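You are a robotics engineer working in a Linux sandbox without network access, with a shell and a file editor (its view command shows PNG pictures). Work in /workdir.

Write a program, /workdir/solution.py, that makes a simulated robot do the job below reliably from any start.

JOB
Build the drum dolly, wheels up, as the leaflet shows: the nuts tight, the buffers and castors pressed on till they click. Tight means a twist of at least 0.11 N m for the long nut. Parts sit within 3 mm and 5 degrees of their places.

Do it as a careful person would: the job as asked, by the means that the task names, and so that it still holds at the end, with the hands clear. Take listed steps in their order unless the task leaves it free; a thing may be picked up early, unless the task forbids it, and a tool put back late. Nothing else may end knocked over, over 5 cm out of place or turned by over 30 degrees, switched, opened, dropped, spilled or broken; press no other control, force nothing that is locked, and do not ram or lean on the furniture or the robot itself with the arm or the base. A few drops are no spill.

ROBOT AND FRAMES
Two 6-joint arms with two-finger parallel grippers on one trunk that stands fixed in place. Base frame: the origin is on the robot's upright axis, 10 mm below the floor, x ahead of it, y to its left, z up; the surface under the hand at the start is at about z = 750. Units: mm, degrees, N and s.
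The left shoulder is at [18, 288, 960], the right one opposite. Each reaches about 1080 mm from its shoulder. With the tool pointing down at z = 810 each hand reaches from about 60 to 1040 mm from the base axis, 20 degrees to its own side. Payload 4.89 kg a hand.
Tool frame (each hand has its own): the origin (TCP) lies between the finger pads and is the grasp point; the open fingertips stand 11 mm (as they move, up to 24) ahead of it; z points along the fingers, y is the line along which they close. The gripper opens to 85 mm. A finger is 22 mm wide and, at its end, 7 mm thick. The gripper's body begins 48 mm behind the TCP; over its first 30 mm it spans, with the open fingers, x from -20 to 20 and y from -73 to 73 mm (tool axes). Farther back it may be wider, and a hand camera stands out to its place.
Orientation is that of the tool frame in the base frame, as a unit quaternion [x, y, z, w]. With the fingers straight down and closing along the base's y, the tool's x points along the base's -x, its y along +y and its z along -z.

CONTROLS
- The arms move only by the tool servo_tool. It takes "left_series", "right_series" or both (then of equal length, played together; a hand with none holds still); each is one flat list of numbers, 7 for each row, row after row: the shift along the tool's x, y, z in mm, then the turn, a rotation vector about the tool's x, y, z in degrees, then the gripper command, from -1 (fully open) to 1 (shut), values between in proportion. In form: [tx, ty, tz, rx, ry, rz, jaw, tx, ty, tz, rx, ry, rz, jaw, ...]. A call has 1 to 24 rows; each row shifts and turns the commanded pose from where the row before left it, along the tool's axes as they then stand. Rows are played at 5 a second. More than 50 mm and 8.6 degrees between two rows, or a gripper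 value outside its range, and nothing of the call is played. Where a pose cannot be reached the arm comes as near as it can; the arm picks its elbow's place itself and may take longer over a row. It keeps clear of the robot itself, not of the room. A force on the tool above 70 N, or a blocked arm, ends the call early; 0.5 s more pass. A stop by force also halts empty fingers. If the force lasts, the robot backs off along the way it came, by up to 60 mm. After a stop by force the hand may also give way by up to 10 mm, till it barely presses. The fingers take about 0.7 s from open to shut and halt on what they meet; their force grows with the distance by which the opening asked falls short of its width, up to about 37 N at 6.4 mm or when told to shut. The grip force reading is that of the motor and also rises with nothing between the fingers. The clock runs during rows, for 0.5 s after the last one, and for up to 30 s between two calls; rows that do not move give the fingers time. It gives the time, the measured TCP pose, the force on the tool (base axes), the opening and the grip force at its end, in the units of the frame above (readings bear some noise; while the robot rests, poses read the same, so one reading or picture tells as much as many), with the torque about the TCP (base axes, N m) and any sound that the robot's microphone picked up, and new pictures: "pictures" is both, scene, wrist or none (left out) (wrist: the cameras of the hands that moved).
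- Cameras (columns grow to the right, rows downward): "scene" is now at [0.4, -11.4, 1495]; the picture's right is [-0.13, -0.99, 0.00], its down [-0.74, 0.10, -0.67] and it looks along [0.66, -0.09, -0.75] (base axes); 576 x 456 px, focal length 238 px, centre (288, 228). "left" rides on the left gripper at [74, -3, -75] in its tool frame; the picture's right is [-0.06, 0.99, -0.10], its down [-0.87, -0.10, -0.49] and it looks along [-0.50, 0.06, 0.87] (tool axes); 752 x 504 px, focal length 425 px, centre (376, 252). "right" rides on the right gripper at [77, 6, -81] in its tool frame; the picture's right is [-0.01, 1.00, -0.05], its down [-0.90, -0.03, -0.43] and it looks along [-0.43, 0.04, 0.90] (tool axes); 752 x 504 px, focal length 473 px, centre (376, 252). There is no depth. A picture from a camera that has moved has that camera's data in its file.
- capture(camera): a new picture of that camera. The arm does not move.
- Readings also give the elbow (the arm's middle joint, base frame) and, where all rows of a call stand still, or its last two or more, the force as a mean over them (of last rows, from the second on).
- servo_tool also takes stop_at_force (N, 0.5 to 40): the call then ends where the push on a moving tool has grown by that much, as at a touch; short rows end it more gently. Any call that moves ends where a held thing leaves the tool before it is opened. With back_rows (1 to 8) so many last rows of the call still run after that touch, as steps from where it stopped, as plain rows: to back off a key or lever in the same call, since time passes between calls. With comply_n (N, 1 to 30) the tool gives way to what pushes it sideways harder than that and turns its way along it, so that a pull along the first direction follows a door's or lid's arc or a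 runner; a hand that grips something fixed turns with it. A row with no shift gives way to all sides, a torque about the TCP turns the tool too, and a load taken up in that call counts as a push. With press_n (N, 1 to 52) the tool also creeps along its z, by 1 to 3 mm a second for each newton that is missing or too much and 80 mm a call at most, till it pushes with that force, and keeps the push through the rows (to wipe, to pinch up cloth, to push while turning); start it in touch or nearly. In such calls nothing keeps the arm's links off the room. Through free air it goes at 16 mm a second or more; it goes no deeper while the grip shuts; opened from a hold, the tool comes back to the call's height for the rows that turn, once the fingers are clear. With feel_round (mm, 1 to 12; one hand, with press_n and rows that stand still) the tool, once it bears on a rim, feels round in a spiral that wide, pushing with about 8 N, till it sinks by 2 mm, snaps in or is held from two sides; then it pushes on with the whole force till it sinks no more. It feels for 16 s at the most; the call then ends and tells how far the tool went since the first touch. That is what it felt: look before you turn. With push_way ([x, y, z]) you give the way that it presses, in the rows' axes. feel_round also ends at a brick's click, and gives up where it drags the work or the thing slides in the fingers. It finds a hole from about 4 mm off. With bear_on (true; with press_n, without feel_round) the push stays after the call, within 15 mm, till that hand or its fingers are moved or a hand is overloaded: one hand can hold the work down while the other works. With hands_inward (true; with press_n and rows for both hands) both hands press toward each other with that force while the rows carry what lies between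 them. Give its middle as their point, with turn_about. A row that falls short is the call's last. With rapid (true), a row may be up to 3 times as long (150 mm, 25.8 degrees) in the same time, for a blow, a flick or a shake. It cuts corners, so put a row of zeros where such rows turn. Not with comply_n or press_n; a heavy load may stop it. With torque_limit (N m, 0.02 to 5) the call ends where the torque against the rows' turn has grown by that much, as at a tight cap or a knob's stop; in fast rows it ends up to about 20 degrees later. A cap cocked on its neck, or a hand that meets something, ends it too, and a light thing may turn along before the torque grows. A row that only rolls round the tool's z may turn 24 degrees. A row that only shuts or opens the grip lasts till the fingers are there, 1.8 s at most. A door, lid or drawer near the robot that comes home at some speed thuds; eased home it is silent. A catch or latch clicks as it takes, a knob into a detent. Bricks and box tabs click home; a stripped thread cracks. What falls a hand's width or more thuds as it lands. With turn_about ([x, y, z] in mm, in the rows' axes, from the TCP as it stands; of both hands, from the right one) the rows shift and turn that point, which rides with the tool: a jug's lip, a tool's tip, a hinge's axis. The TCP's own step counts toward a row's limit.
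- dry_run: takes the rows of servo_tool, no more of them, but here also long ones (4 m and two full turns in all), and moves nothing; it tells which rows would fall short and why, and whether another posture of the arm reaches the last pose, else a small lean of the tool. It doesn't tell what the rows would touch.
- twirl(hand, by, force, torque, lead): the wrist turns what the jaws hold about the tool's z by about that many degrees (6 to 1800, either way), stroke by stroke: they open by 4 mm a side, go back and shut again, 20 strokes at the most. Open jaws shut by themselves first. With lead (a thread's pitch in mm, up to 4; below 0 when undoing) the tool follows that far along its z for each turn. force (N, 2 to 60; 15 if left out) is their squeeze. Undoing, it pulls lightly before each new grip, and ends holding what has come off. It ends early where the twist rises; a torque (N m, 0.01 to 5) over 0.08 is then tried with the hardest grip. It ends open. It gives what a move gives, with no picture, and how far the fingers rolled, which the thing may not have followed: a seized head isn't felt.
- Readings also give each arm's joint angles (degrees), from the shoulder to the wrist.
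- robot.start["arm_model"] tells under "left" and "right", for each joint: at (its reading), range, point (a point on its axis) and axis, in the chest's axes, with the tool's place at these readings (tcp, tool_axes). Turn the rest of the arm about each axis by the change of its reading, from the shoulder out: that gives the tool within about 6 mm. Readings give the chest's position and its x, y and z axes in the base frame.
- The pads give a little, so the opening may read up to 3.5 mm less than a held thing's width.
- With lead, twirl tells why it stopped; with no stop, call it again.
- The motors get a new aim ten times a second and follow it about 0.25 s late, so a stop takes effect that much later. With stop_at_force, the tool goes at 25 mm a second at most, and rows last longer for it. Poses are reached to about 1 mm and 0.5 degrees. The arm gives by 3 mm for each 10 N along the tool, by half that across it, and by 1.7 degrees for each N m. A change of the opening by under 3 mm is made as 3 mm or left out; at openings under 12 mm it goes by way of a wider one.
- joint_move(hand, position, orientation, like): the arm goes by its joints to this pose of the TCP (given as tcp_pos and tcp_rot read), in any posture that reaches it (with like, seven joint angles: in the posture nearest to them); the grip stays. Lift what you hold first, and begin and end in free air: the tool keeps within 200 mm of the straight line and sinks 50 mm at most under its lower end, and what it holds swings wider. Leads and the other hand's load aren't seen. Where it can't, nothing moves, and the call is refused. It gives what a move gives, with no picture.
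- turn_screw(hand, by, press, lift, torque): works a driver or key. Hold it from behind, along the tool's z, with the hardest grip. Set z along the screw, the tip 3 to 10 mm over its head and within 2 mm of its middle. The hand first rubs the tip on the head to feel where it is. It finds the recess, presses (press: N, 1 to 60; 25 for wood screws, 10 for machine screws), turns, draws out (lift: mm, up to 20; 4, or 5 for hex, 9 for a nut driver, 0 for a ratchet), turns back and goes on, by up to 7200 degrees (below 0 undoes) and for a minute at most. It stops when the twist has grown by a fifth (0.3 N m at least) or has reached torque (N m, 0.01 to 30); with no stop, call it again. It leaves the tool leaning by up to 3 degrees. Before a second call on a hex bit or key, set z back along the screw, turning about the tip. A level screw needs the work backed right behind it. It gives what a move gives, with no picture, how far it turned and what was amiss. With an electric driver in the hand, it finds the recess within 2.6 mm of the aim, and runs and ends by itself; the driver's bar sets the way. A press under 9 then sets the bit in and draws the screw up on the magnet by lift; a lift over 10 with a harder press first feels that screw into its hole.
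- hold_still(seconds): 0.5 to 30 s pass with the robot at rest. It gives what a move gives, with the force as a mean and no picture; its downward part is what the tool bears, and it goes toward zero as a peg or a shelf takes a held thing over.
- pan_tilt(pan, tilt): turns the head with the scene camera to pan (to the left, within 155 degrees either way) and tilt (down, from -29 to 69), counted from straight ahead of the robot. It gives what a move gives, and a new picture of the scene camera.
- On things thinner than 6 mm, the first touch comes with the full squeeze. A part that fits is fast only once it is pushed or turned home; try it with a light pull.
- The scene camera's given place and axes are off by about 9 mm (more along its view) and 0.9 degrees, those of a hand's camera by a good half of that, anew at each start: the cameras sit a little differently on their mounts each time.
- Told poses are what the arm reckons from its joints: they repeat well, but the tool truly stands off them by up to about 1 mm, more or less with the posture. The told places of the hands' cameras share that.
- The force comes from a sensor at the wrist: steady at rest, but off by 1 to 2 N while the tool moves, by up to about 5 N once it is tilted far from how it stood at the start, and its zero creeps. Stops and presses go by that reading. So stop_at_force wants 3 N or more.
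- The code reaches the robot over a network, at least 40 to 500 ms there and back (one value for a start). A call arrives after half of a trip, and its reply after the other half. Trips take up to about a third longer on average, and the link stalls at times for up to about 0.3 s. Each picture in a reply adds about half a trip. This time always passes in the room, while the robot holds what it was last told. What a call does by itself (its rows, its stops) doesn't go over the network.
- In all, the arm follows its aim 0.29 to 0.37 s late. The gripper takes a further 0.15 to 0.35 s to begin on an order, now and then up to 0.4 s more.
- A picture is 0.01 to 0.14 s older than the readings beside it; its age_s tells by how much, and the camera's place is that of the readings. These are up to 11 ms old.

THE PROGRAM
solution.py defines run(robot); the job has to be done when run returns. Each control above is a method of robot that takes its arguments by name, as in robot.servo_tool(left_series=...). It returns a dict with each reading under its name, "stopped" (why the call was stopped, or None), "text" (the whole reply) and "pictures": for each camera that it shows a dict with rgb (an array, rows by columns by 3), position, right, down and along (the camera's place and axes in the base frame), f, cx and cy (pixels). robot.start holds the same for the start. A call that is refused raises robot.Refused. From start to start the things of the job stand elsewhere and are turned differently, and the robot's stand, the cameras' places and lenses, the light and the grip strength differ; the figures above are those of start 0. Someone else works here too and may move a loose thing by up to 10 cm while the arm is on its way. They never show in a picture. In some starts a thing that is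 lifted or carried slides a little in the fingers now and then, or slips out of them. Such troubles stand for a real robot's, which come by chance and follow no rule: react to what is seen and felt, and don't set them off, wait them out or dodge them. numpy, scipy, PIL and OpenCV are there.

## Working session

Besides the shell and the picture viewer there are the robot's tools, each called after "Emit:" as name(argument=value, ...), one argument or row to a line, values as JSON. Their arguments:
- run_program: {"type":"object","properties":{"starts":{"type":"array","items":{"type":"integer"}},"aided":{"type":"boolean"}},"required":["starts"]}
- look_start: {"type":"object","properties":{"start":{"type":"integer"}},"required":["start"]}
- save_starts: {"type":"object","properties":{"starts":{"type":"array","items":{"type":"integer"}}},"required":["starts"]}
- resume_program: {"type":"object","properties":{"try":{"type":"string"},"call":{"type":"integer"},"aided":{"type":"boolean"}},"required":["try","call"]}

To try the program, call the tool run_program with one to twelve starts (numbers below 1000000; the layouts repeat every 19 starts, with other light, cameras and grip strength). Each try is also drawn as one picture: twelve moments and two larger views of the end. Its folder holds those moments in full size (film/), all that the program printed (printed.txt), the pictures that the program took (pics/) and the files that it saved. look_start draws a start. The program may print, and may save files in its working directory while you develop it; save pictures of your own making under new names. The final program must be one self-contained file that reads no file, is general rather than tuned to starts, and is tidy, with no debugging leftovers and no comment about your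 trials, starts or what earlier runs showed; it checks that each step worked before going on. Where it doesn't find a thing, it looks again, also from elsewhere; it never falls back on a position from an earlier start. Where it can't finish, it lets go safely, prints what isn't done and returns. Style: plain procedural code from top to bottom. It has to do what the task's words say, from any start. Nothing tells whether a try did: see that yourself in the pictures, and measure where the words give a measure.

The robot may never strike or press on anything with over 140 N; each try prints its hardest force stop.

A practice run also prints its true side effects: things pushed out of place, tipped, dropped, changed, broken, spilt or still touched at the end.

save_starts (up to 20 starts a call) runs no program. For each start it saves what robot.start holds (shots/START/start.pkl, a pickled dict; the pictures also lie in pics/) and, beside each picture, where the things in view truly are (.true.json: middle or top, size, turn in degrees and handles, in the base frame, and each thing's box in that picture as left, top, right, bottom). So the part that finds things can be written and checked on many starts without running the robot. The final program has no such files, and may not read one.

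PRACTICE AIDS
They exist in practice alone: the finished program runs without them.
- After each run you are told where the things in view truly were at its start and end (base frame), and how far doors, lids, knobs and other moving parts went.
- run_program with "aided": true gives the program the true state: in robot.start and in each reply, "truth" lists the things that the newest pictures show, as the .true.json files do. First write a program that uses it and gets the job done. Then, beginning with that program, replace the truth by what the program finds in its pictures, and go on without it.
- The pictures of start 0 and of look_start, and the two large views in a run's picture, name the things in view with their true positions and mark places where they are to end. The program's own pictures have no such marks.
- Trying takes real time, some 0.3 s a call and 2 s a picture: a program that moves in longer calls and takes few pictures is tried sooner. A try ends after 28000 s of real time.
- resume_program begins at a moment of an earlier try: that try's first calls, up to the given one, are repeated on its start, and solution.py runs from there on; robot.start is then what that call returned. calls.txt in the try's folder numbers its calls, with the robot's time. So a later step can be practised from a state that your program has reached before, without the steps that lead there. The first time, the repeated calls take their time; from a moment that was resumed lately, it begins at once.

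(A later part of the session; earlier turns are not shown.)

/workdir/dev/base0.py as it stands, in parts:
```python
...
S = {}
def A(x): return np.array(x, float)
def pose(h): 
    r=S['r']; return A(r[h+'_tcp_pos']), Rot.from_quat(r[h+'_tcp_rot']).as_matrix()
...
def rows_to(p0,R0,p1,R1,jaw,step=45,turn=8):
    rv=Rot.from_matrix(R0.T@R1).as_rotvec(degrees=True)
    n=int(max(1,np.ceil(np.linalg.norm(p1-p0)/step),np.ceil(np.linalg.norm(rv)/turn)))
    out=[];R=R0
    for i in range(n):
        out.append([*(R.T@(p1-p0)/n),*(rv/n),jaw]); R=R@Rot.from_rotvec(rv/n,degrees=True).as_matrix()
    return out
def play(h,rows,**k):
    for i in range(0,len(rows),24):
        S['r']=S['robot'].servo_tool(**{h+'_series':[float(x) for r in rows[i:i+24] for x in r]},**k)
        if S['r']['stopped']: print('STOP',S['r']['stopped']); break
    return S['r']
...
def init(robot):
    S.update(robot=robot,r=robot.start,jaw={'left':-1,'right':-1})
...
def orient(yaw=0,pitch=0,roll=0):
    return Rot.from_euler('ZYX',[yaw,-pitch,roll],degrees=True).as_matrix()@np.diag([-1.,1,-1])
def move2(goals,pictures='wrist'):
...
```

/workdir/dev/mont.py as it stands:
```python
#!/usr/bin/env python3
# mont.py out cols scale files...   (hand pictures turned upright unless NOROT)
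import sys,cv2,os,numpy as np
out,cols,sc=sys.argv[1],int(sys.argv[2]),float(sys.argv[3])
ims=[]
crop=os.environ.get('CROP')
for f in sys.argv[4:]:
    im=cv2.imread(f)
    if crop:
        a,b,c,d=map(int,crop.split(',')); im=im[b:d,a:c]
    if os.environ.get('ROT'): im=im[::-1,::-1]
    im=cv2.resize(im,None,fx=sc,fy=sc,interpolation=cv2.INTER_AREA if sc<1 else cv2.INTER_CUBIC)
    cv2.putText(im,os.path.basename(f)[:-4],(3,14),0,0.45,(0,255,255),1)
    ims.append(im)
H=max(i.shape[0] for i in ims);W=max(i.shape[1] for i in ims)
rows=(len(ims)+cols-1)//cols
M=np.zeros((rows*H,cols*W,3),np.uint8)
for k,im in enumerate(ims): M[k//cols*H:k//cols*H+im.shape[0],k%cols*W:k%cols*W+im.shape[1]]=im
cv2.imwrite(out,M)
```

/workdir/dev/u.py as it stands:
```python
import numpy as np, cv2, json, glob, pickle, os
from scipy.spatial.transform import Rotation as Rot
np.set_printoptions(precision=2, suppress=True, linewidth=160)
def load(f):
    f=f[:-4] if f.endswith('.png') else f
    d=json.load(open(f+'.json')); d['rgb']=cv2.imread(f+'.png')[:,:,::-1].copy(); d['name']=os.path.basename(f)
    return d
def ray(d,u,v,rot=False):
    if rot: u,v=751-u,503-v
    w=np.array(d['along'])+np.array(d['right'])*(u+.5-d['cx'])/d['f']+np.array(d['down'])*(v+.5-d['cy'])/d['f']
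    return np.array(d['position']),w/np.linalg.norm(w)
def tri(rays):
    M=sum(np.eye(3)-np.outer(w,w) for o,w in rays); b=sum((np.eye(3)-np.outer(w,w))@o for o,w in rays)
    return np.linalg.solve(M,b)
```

View /workdir/v/a.png

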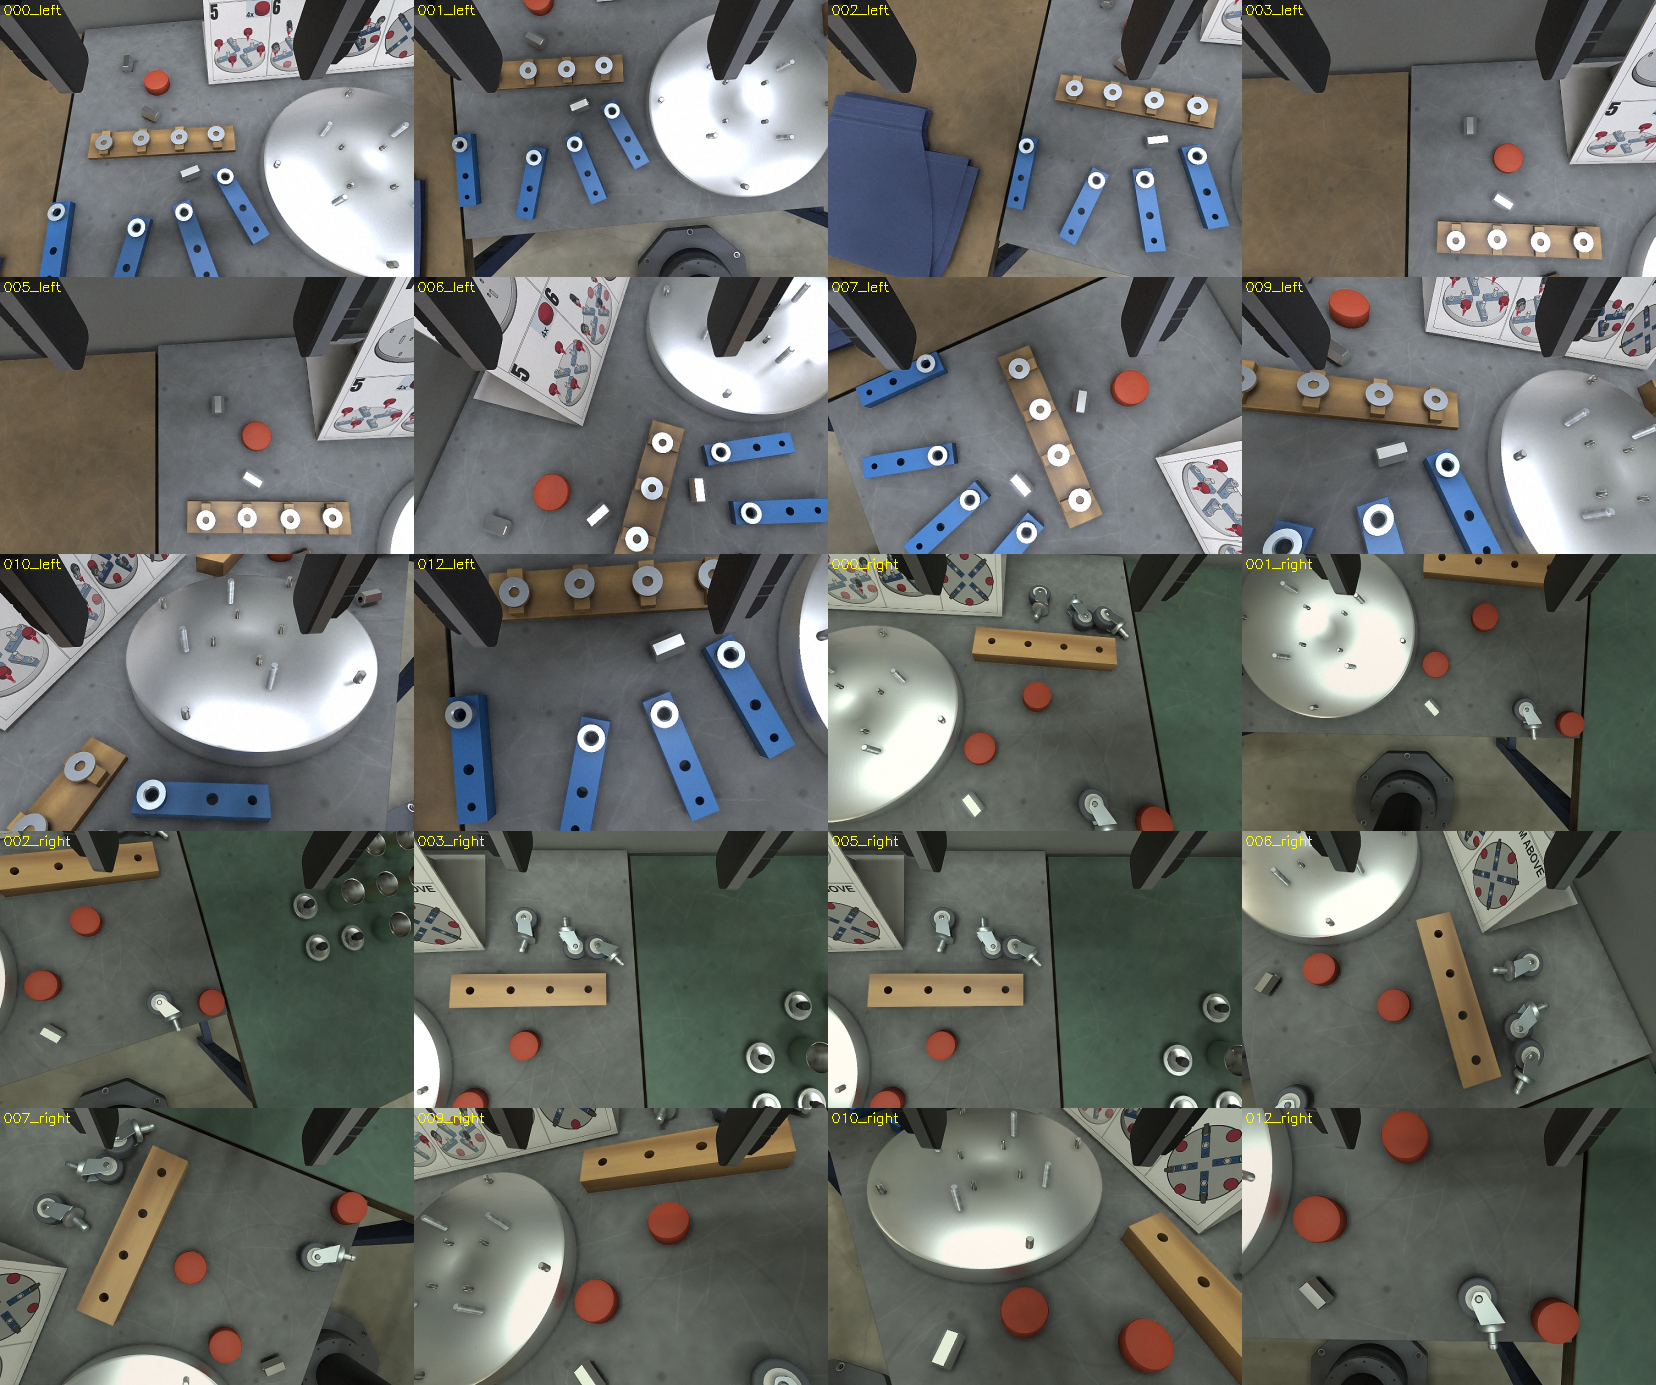

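```bash
cd /workdir/dev && cat > cal1.py <<'EOF'
from u import *
import sys,time
from scipy.optimize import least_squares
from scipy.sparse import lil_matrix
def cam(d):
    R=np.array([d['right'],d['down'],d['along']]).T
    return np.array(d['position']),Rot.from_matrix(R).as_matrix()
def feats(d):
    g=cv2.cvtColor(d['rgb'],cv2.COLOR_RGB2GRAY)
    k,de=cv2.SIFT_create(3000,contrastThreshold=0.008,enable_precise_upscale=True).detectAndCompute(g,None)
    uv=np.array([p.pt for p in k]); return (uv+.5-[d['cx'],d['cy']])/d['f'],de,np.array([p.size for p in k])
def matches(V):
    F=[feats(d) for d in V]; C=[cam(d) for d in V]; out=[]
    for i in range(len(V)):
        for j in range(i):
            if np.linalg.norm(C[i][0]-C[j][0])<20: continue
            m=cv2.BFMatcher().knnMatch(F[i][1],F[j][1],k=2)
            for a,b in m:
                if a.distance<0.8*b.distance: out.append([i,j,*F[i][0][a.queryIdx],*F[j][0][a.trainIdx],max(F[i][2][a.queryIdx],F[j][2][a.trainIdx])])
    return np.array(out),C
def gaps(x,M,C,f):
    P=np.array([c[0]+c[1]@x[:3] for c in C]); R=np.array([c[1]@Rot.from_rotvec(x[3:6],degrees=True).as_matrix() for c in C])
    def rays(i,uv):
        uv=uv+x[8:10]/f
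        uv=uv*(1+x[6]/100+x[7]/100*(uv**2).sum(1,keepdims=True))
        w=np.einsum('nij,nj->ni',R[i],np.c_[uv,np.ones(len(uv))]); return P[i],w
    o1,w1=rays(M[:,0].astype(int),M[:,2:4]);o2,w2=rays(M[:,1].astype(int),M[:,4:6])
    n=np.cross(w1,w2);nn=(n*n).sum(1);b=o2-o1
    t1=(np.cross(b,w2)*n).sum(1)/nn;t2=(np.cross(b,w1)*n).sum(1)/nn
    return (b*n).sum(1)/np.sqrt(nn)/np.hypot(t1,t2)*f,t1,t2,o1+w1*t1[:,None]
if __name__=='__main__':
  for run in sys.argv[1:]:
    for h in('left','right'):
        V=[load(f) for f in sorted(glob.glob(f'../runs/{run}/pics/*_{h}.png'))]
        t=time.time();M,C=matches(V);f=V[0]['f']
        e,t1,t2,X=gaps(np.zeros(10),M,C,f); k=(abs(e)<15)&(t1>100)&(t2>100)&(X[:,2]>700)&(X[:,2]<1050)&(M[:,6]<12);M=M[k]
        for n in(6,8,10):
            x=np.zeros(n)
            for sc in(3,1,.4):
                s=least_squares(lambda x:gaps(np.r_[x,np.zeros(10-n)],M,C,f)[0],x,loss='cauchy',f_scale=sc);x=s.x
            e,_,_,X=gaps(np.r_[x,np.zeros(10-n)],M,C,f); z=X[abs(e)<.7,2]; hh,ed=np.histogram(z,np.arange(720,770,1));m=ed[hh.argmax()]+.5
            print(run,h,len(M),(abs(e)<1).sum(),'med %.2f'%np.median(abs(e)),x,'z %.1f'%np.median(z[abs(z-m)<2.5]),(abs(z-m)<2.5).sum(),'sd',np.sqrt(np.diag(np.linalg.inv(s.jac.T@s.jac)))[:3]*.3)
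EOF
time python3 cal1.py 005_start0 005_start1 005_start2
```

```text
005_start0 left 1000 671 med 0.46 [-1.43  3.67  6.64  0.28  0.52 -0.43] z 765.4 119 sd [0.1  0.1  0.11]
005_start0 left 1000 668 med 0.46 [-1.48  3.55  5.89  0.26  0.52 -0.43 -0.24  0.01] z 765.5 123 sd [0.11 0.11 0.27]
005_start0 left 1000 670 med 0.45 [-1.49  3.58  5.84  0.21  0.53 -0.43 -0.27  0.04 -0.03 -0.42] z 749.6 117 sd [0.12 0.11 0.28]
005_start0 right 1563 998 med 0.57 [-2.22  1.35 -1.96 -0.49 -0.44 -0.26] z 750.1 180 sd [0.1  0.09 0.11]
005_start0 right 1563 1002 med 0.58 [-2.38  1.24 -3.75 -0.51 -0.41 -0.26 -0.51 -0.13] z 749.6 193 sd [0.1  0.09 0.28]
005_start0 right 1563 994 med 0.58 [-2.46  1.21 -3.66 -0.5  -0.43 -0.26 -0.5  -0.09  0.35  0.16] z 749.6 196 sd [0.12 0.1  0.29]
005_start1 left 1834 1563 med 0.27 [-3.23  3.14 -0.22  0.06  0.44  0.46] z 738.6 639 sd [0.07 0.08 0.07]
005_start1 left 1834 1563 med 0.27 [-3.24  3.12 -0.25  0.05  0.44  0.46 -0.02  0.04] z 738.6 639 sd [0.07 0.08 0.19]
005_start1 left 1834 1562 med 0.27 [-3.32  3.14 -0.26  0.05  0.42  0.46 -0.02  0.02  0.26 -0.04] z 738.6 637 sd [0.09 0.1  0.19]
005_start1 right 1353 1046 med 0.35 [3.84 3.87 1.16 0.02 0.24 0.23] z 738.5 541 sd [0.1  0.12 0.09]
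005_start1 right 1353 1047 med 0.35 [ 3.8   3.85  1.    0.02  0.25  0.23 -0.03 -0.07] z 738.6 540 sd [0.1  0.12 0.3 ]
005_start1 right 1353 1047 med 0.34 [ 3.76  3.59  1.49  0.1   0.23  0.22  0.09 -0.01  0.18  0.96] z 738.5 547 sd [0.12 0.14 0.32]
005_start2 left 689 500 med 0.38 [-5.24  2.38  3.38  0.13 -0.25 -0.49] z 741.5 137 sd [0.11 0.12 0.1 ]
005_start2 left 689 499 med 0.38 [-5.24  2.35  3.12  0.12 -0.26 -0.49 -0.09  0.02] z 741.5 137 sd [0.11 0.12 0.24]
005_start2 left 689 501 med 0.38 [-5.11  2.3   3.2   0.16 -0.21 -0.5  -0.07  0.07 -0.6   0.35] z 741.5 138 sd [0.13 0.13 0.25]
005_start2 right 889 618 med 0.42 [ 0.67 -1.95  2.47  0.51 -0.18 -0.03] z 741.9 234 sd [0.11 0.15 0.12]
005_start2 right 889 619 med 0.43 [ 0.69 -1.94  2.69  0.51 -0.18 -0.03  0.07  0.01] z 741.9 235 sd [0.12 0.15 0.34]
005_start2 right 889 622 med 0.40 [ 1.01 -2.44  3.24  0.61 -0.12 -0.04  0.23 -0.03 -0.98  1.5 ] z 741.9 232 sd [0.13 0.18 0.32]
real	0m8.850s
user	0m13.654s
sys	0m0.607s
```

```bash
cd /workdir && cat >> dev/base0.py <<'EOF'
def look(h,X,yaw,pitch,d,roll=0):
    R=orient(yaw,pitch,roll); ax=A([-0.45,0,0.893])
    return A(X)-R@(A([79,0,-78])+ax*d),R
def go1(h,p,R,pictures='wrist'):
    while len(rows_to(*pose(h),A(p),R,0))>21:
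        play(h,rows_to(*pose(h),A(p),R,S['jaw'][h])[:20])
    return move2({h:(A(p),R)},pictures)
EOF
cat dev/base0.py - > solution.py <<'EOF'
def run(robot):
    init(robot)
    # hands look at one another
    move2({'right':([600,-200,950],orient(0,0,0)),'left':look('left',[570,-200,1030],-90,90,330)})
    move2({'right':([600,-200,900],orient(0,0,0)),'left':([570,60,1020],orient(-90,90,0))})
    move2({'right':([600,-200,900],orient(90,0,0)),'left':([600,60,1020],orient(-90,90,0))})
    S['jaw']['right']=0.3
    move2({'right':([600,-200,900],orient(90,0,0))},'none')
    move2({'right':([600,-200,900],orient(90,0,0)),'left':([600,60,1020],orient(-90,90,0))})
    for j in (-1,-.75,-.5,-.25,0,.25,.5,.6,.7,.8,1,0.5,0,-.5,-1):
        r=play('right',[[0,0,0,0,0,0,j]]); print(j,r['right_width'],r['right_grip_force'],r['t'],end=' | ')
    S['jaw']['right']=-1
    go1('left',[520,330,1000],orient(),'none')
    for X,d in (([638,-22,765],230),([645,-398,752],140),([730,-340,760],190)):
        for yaw,pitch in ((0,-25),(0,15),(-90,5),(90,5)):
            go1('right',*look('right',X,yaw,pitch,d))
    for X,d in (([619,-240,750],140),):
        for yaw,pitch in ((0,-25),(0,15),(90,5)):
            go1('right',*look('right',X,yaw,pitch,d))
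    go1('right',[520,-330,1000],orient(),'none')
    for X,d in (([601,333,751],150),([508,177,747],130),([707,270,758],140)):
        for yaw,pitch in ((0,-25),(0,15),(90,5),(-90,5)):
            go1('left',*look('left',X,yaw,pitch,d))
    go1('left',[520,330,1000],orient(),'none')
    # does a call start from the commanded or the measured pose?
    print(pose('left')[0])
    for k in range(3):
        r=play('left',[[-50,0,0,0,0,0,-1]]); print(pose('left')[0])
    r=play('left',[[0,0,0,0,0,0,-1]]*3); print(pose('left')[0])
    r=robot.hold_still(seconds=2); print(r['left_tcp_pos'])
    for k in range(5):
        r=play('left',[[0.3,0.2,0.1,0,0,0,-1]]); print(pose('left')[0])
    print([k for k in r if k!='pictures'])
    print(robot.dry_run(left_series=[-500,0,0,0,0,0,-1]))
EOF
```

```text
(no output)
```

Emit:
run_program(
  starts=[1],
)

```text
start 1: the program ran to its end; ended at 225 s after 140 calls; force stops 0; side effects: none; picture: runs/006_start1/film.png
truly, at the start (base frame, mm): dolly pan middle [638.0, -22.0, 769.0], turned -92.0 degrees; dolly leg middle [603.0, 172.0, 751.0], turned 5.0 degrees; thick washer middle [701.0, 361.0, 758.0], turned -87.0 degrees; dolly leg middle [601.0, 333.0, 751.0], turned 66.0 degrees; thick washer middle [705.0, 302.0, 758.0], turned 76.0 degrees; dolly leg middle [888.0, 420.0, 751.0], turned -96.0 degrees; thick washer middle [707.0, 250.0, 758.0], turned -82.0 degrees; dolly leg middle [505.0, 341.0, 751.0], turned -104.0 degrees; thick washer middle [715.0, 194.0, 758.0], turned 89.0 degrees; long nut middle [925.0, 311.0, 747.0], turned -169.0 degrees; swivel castor middle [924.0, -253.0, 752.0], turned -79.0 degrees; round buffer middle [528.0, -253.0, 749.0], turned 174.0 degrees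; long nut middle [508.0, 177.0, 747.0], turned 24.0 degrees; swivel castor middle [645.0, -398.0, 752.0], turned -154.0 degrees; round buffer middle [929.0, -423.0, 749.0], turned 159.0 degrees; long nut middle [637.0, 244.0, 747.0], turned 28.0 degrees
truly, at the end (base frame, mm): dolly pan middle [638.0, -22.0, 769.0], turned -92.0 degrees; dolly leg middle [603.0, 172.0, 751.0], turned 5.0 degrees; dolly leg middle [601.0, 333.0, 751.0], turned 66.0 degrees; thick washer middle [705.0, 302.0, 758.0], turned 76.0 degrees; dolly leg middle [888.0, 420.0, 751.0], turned -96.0 degrees; thick washer middle [707.0, 250.0, 758.0], turned -82.0 degrees; dolly leg middle [505.0, 341.0, 751.0], turned -104.0 degrees; thick washer middle [715.0, 194.0, 758.0], turned 89.0 degrees; swivel castor middle [924.0, -253.0, 752.0], turned -79.0 degrees; round buffer middle [528.0, -253.0, 749.0], turned 174.0 degrees; long nut middle [508.0, 177.0, 747.0], turned 24.0 degrees; swivel castor middle [645.0, -398.0, 752.0], turned -154.0 degrees; round buffer middle [929.0, -423.0, 749.0], turned 159.0 degrees; long nut middle [637.0, 244.0, 747.0], turned 28.0 degrees; swivel castor middle [539.0, -420.0, 752.0], turned -86.0 degrees; round buffer middle [619.0, -240.0, 749.0], turned -105.0 degrees
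-1 85.3 0.0 15.8 | -0.75 74.4 0.0 17.1 | -0.5 64.5 0.1 18.6 | -0.25 53.3 0.1 19.9 | 0 42.4 0.1 21.3 | 0.25 32.5 0.1 22.6 | 0.5 21.3 0.1 23.9 | 0.6 17.2 0.1 25.2 | 0.7 12.5 0.0 26.3 | 0.8 8.8 0.1 27.9 | 1 0.0 29.4 29.2 | 0.5 20.8 0.0 30.7 | 0 42.9 0.0 32.0 | -0.5 64.0 0.0 33.3 | -1 84.8 0.2 34.8 | left [ 520.  330. 1000.] [  78.7 -266.9   18.9]
right [ 645.   -386.16  800.24] [ -0.3  -13.34   0.36]
right [ 762.85 -340.    845.83] [-113.55 -112.7   -37.43]
right [ 700.   -340.    846.86] [ -50.7  -112.5   -38.46]
right [ 730.   -354.46  850.75] [ 0.1  12.76  0.05]
left [635.07 333.   796.85] [ -35.97 -268.3   221.95]
left [597.63 333.   808.02] [   1.27 -265.4   209.48]
left [508.   159.9  786.73] [ 0.4  22.3  -0.03]
left [ 520.  330. 1000.] [0.8 1.7 0.1]
[ 520.8  331.7 1000.1]
[ 570.8  331.5 1000.6]
[ 620.8  331.6 1001. ]
[ 670.8  331.4 1001.2]
[ 670.8  331.4 1001.1]
[670.8, 331.4, 1001.1]
[ 670.8  331.6 1000. ]
[ 670.9  331.6 1000.1]
[670.  331.3 999.4]
[670.  331.4 999.3]
[669.7 332.5 999.2]
['stopped', 'text', 't', 'left_tcp_pos', 'left_tcp_rot', 'left_force', 'left_ft_torque', 'left_width', 'left_grip_force', 'left_joint angles', 'left_elbow', 'right_tcp_pos', 'right_tcp_rot', 'right_force', 'right_ft_torque', 'right_width', 'right_grip_force', 'right_joint angles', 'right_elbow', "left joints allow a turn about the tool's z of", 'chest position', 'chest axes', 'head pan, tilt']
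{'stopped': None, 'text': 'left hand would fall short: row 1 (row 1: joint 3 at its end (1 is at the shoulder); short by 236.0 mm and 0.0 degrees; no clear posture reaches the last pose from here)', 'left hand would fall short': 'row 1 (row 1: joint 3 at its end (1 is at the shoulder); short by 236.0 mm and 0.0 degrees; no clear posture reaches the last pose from here)', 'pictures': {}}
```

```bash
cd /workdir && p=runs/006_start1/pics; cat runs/006_start1/printed.txt | head -5; ls $p | grep png | tr '\n' ' '; f=($p/*_left.png); ROT=1 dev/mont.py v/a.png 2 1 ${f[@]:1:4}
```

```text
-1 85.3 0.0 15.8 | -0.75 74.4 0.0 17.1 | -0.5 64.5 0.1 18.6 | -0.25 53.3 0.1 19.9 | 0 42.4 0.1 21.3 | 0.25 32.5 0.1 22.6 | 0.5 21.3 0.1 23.9 | 0.6 17.2 0.1 25.2 | 0.7 12.5 0.0 26.3 | 0.8 8.8 0.1 27.9 | 1 0.0 29.4 29.2 | 0.5 20.8 0.0 30.7 | 0 42.9 0.0 32.0 | -0.5 64.0 0.0 33.3 | -1 84.8 0.2 34.8 | left [ 520.  330. 1000.] [  78.7 -266.9   18.9]
right [ 645.   -386.16  800.24] [ -0.3  -13.34   0.36]
right [ 762.85 -340.    845.83] [-113.55 -112.7   -37.43]
right [ 700.   -340.    846.86] [ -50.7  -112.5   -38.46]
right [ 730.   -354.46  850.75] [ 0.1  12.76  0.05]
000_left.png 000_right.png 000_scene.png 001_left.png 001_right.png 002_left.png 002_right.png 004_left.png 004_right.png 007_left.png 007_right.png 028_right.png 029_right.png 031_right.png 034_right.png 035_right.png 037_right.png 038_right.png 041_right.png 125_right.png 126_right.png 127_right.png 130_right.png 132_right.png 134_right.png 135_right.png 138_left.png 139_left.png 141_left.png 144_left.png 145_left.png 147_left.png 148_left.png 150_left.png 152_left.png 153_left.png 154_left.png 157_left.png 
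```

View /workdir/v/a.png

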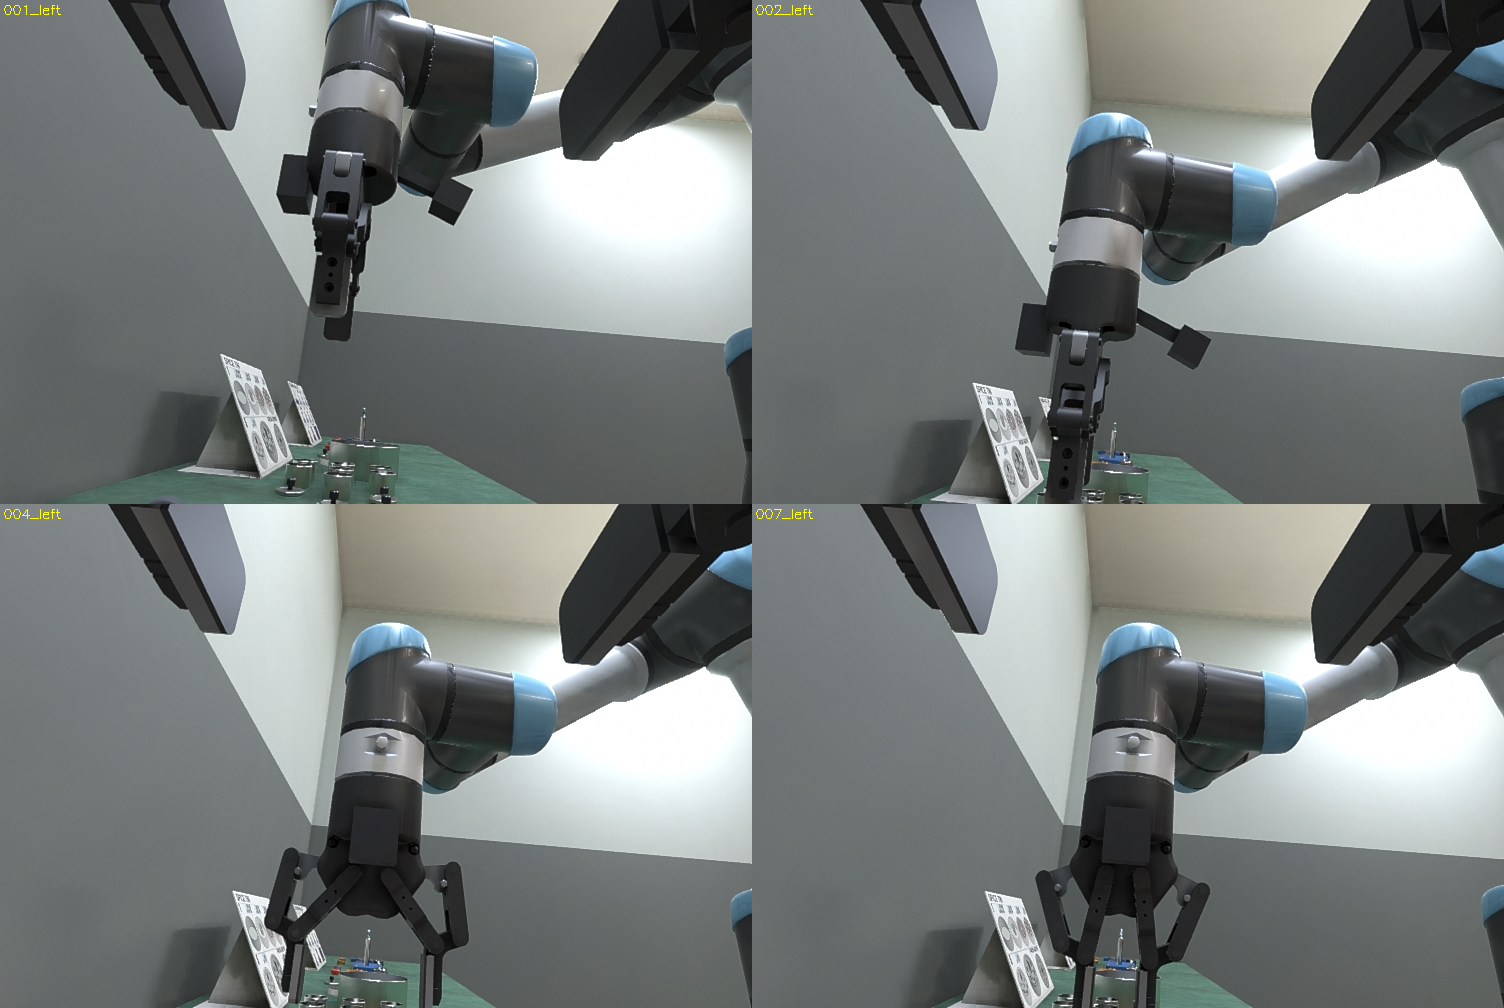

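```bash
cd /workdir && p=runs/006_start1/pics; dev/mont.py v/a.png 2 1 $p/029_right.png $p/035_right.png $p/037_right.png $p/038_right.png $p/141_left.png $p/148_left.png
```

```text
(no output)
```

View /workdir/v/a.png

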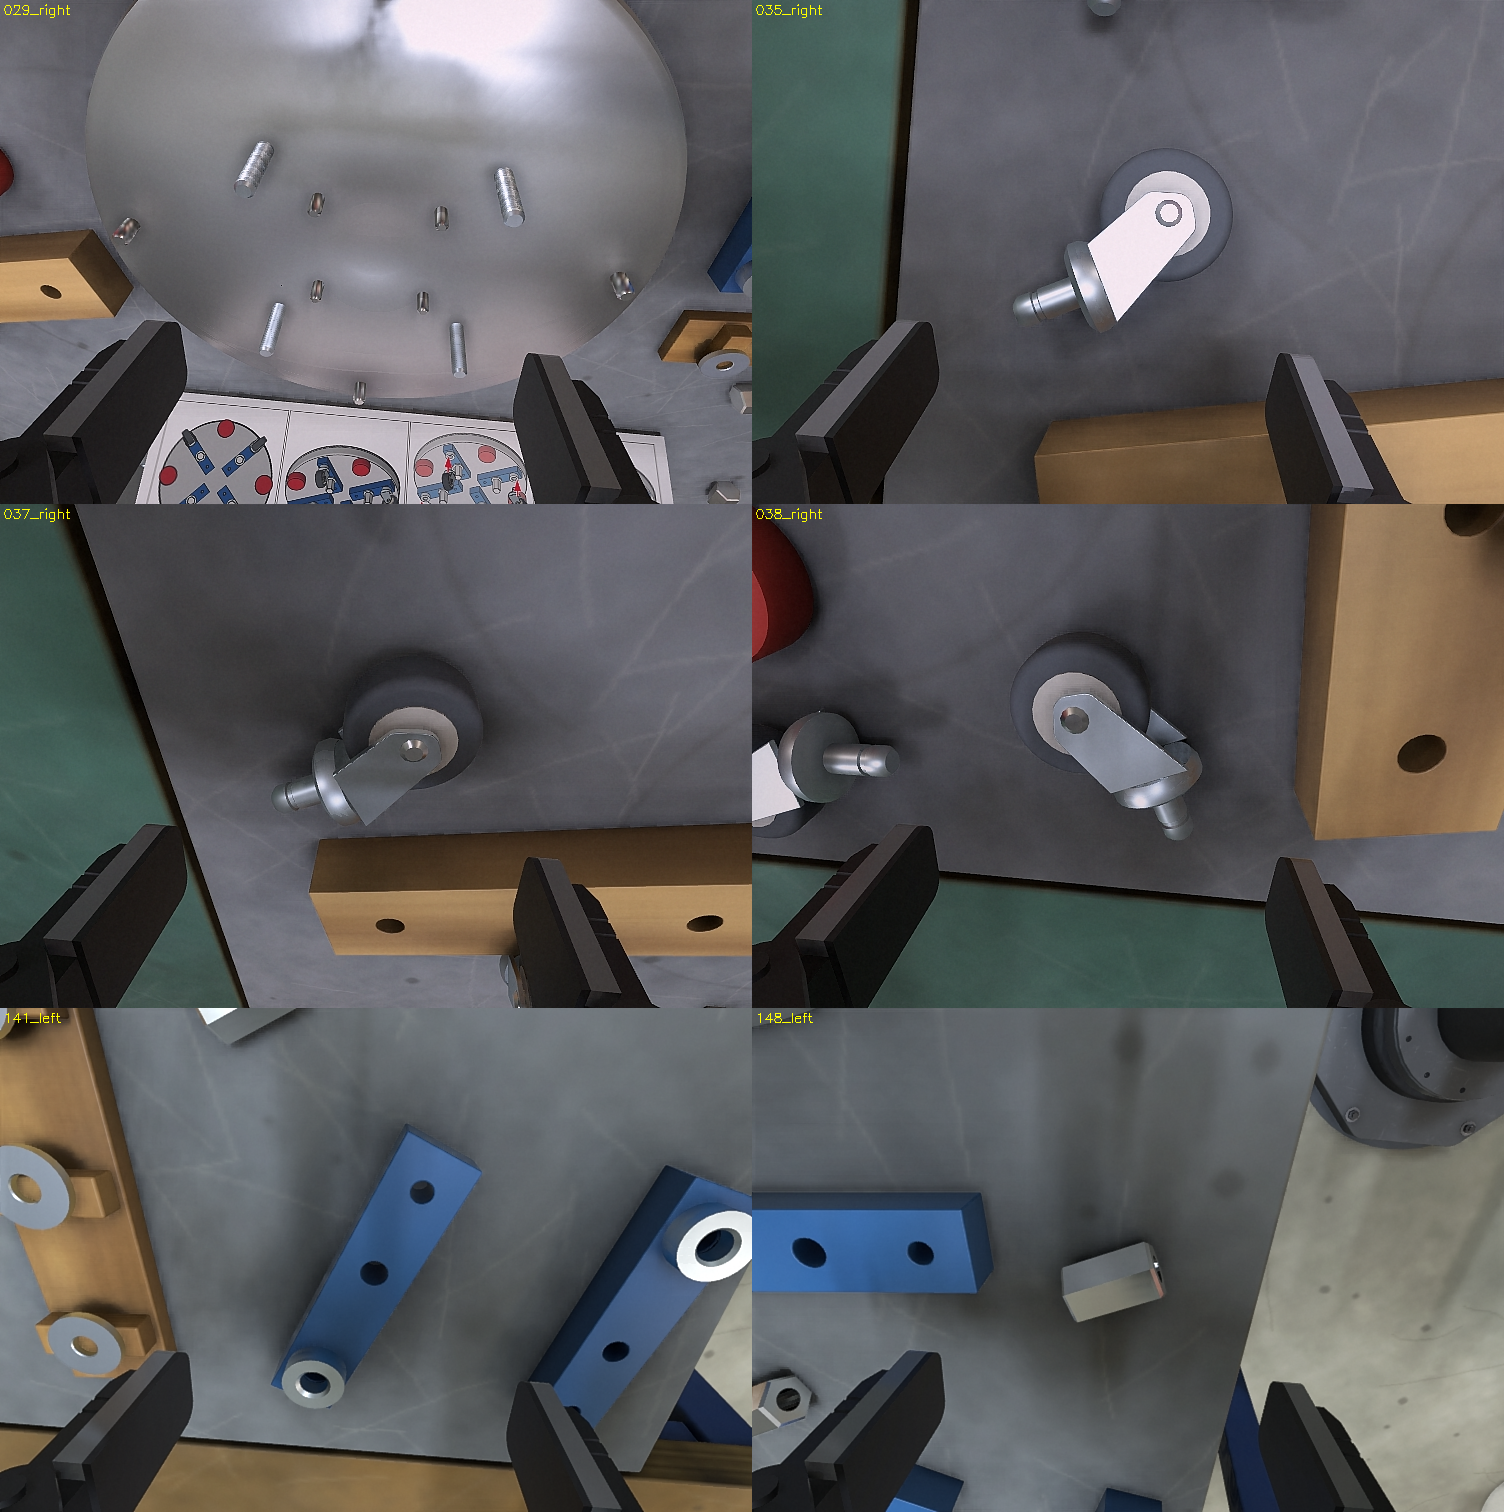

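```bash
cd /workdir/dev && cat >> u.py <<'EOF'
CAL1={'left':[-3.23,3.14,-0.22,0.06,0.44,0.46],'right':[3.84,3.87,1.16,0.02,0.24,0.23]}
def loadc(f,cal=CAL1):
    d=load(f); x=np.array(cal['left' if 'left' in d['name'] else 'right'])
    R=np.array([d['right'],d['down'],d['along']]).T
    d['position']=np.array(d['position'])+R@x[:3]; R=R@Rot.from_rotvec(x[3:],degrees=True).as_matrix()
    d['right'],d['down'],d['along']=R.T; return d
def plane(d,o,ex,ey,xr,yr,k=8,grid=5):
    xs=np.arange(xr[0],xr[1],1/k);ys=np.arange(yr[1],yr[0],-1/k)
    P=np.array(o)+xs[None,:,None]*np.array(ex)+ys[:,None,None]*np.array(ey)-d['position']
    z=P@d['along']; im=cv2.remap(d['rgb'][:,:,::-1].copy(),(P@d['right']/z*d['f']+d['cx']-.5).astype('f4'),(P@d['down']/z*d['f']+d['cy']-.5).astype('f4'),cv2.INTER_CUBIC)
    for x in range(-500,500,grid):
        for y in range(-500,500,grid):
            if xr[0]<=x<xr[1] and yr[0]<y<=yr[1]: cv2.circle(im,(int((x-xr[0])*k),int((yr[1]-y)*k)),1,(0,255,255) if x and y else (0,0,255),-1)
        if x%(2*grid)==0:
            cv2.putText(im,str(x),(int((x-xr[0])*k)-8,12),0,.4,(0,255,0));cv2.putText(im,str(x),(0,int((yr[1]-x)*k)+4),0,.4,(0,255,0))
    return im
def tile(ims,cols,out):
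    H=max(i.shape[0] for i in ims);W=max(i.shape[1] for i in ims)
    M=np.zeros(((len(ims)+cols-1)//cols*H,cols*W,3),np.uint8)
    for k,im in enumerate(ims): M[k//cols*H:k//cols*H+im.shape[0],k%cols*W:k%cols*W+im.shape[1]]=im
    cv2.imwrite(out,M)
def hit(d,u,v,z):
    o,w=ray(d,u,v); return o+w*(z-o[2])/w[2]
EOF
python3 -c "
from u import *
p='../runs/006_start1/pics/'
a,b,c=[loadc(p+n+'_right') for n in ('035','037','038')]
ax=tri([ray(a,416,213),ray(b,414,249),ray(c,322,217)]);print('axle top',ax)
c1=tri([ray(a,366,320),ray(b,366,321),ray(c,436,267)]);c2=tri([ray(a,335,247),ray(b,334,271),ray(c,361,289)]);print(c1,c2)
print('tip',tri([ray(a,262,311),ray(b,273,296),ray(c,429,331)]))
ex=np.array([np.cos(np.radians(-154)),np.sin(np.radians(-154)),0]);ez=np.array([ex[1],-ex[0],0])*np.cos(np.radians(4))-[0,0,np.sin(np.radians(4))];ey=np.cross(ez,ex);print(ex,ez,ey)
o=np.array([645,-398,752.])-ex*9.5
ims=[plane(a,o,ez,ex,(-42,42),(-20,38)),plane(a,o+abs(ey[2])/ey[2]*ey*11.5,ez,ex,(-42,42),(-20,38))]
l=loadc(p+'002_left'); ims.append(plane(l,[600,-200,900],[-1,0,0],[0,0,1],(-110,170),(-20,310),2,10))
l=loadc(p+'007_left'); ims.append(plane(l,[600,-200,900],[-1,0,0],[0,0,1],(-80,80),(-20,145),4,10))
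tile(ims,2,'../v/a.png')
d=loadc(p+'029_right');e=loadc('../runs/004_start1/pics/020_right');g=loadc('../runs/004_start1/pics/015_right')
print('stud top',tri([ray(d,246,187),ray(e,262,172,1)]),'base',tri([ray(d,263,150),ray(e,261,271,1)]))
print('pin top',tri([ray(d,315,210),ray(e,215,213,1)]),'base',tri([ray(d,319,199),ray(e,215,243,1)]))
print('rim top',tri([ray(d,123,235),ray(e,465,216,1)]),'base',tri([ray(d,131,226),ray(e,463,245,1)]))
l=loadc(p+'141_left')
for uv in ((422,184),(374,265),(405,134),(482,164),(272,377)): print(hit(l,*uv,755.5))
for uv in ((313,376),(283,376),(345,376),(296,376),(330,376)): print(hit(l,*uv,763))
"
```

```text
axle top [ 634.71 -383.75  762.85]
[ 666.4  -395.77  763.44] [ 646.08 -406.07  762.78]
tip [ 668.45 -428.04  753.87]
[-0.9  -0.44  0.  ] [-0.44  0.9  -0.07] [-0.03  0.06  1.  ]
stud top [585.01 -70.74 797.36] base [586.26 -71.5  766.26]
pin top [608.3  -49.03 777.39] base [610.08 -48.74 765.9 ]
rim top [ 631.02 -142.4   778.8 ] base [ 635.97 -145.36  765.59]
[585.31 296.02 755.5 ]
[598.06 325.29 755.5 ]
[592.  281.5 755.5]
[568.25 288.49 755.5 ]
[634.63 378.42 755.5 ]
[617.25 369.23 763.  ]
[628.33 370.35 763.  ]
[605.52 368.05 763.  ]
[623.52 369.86 763.  ]
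[611.01 368.6  763.  ]
```

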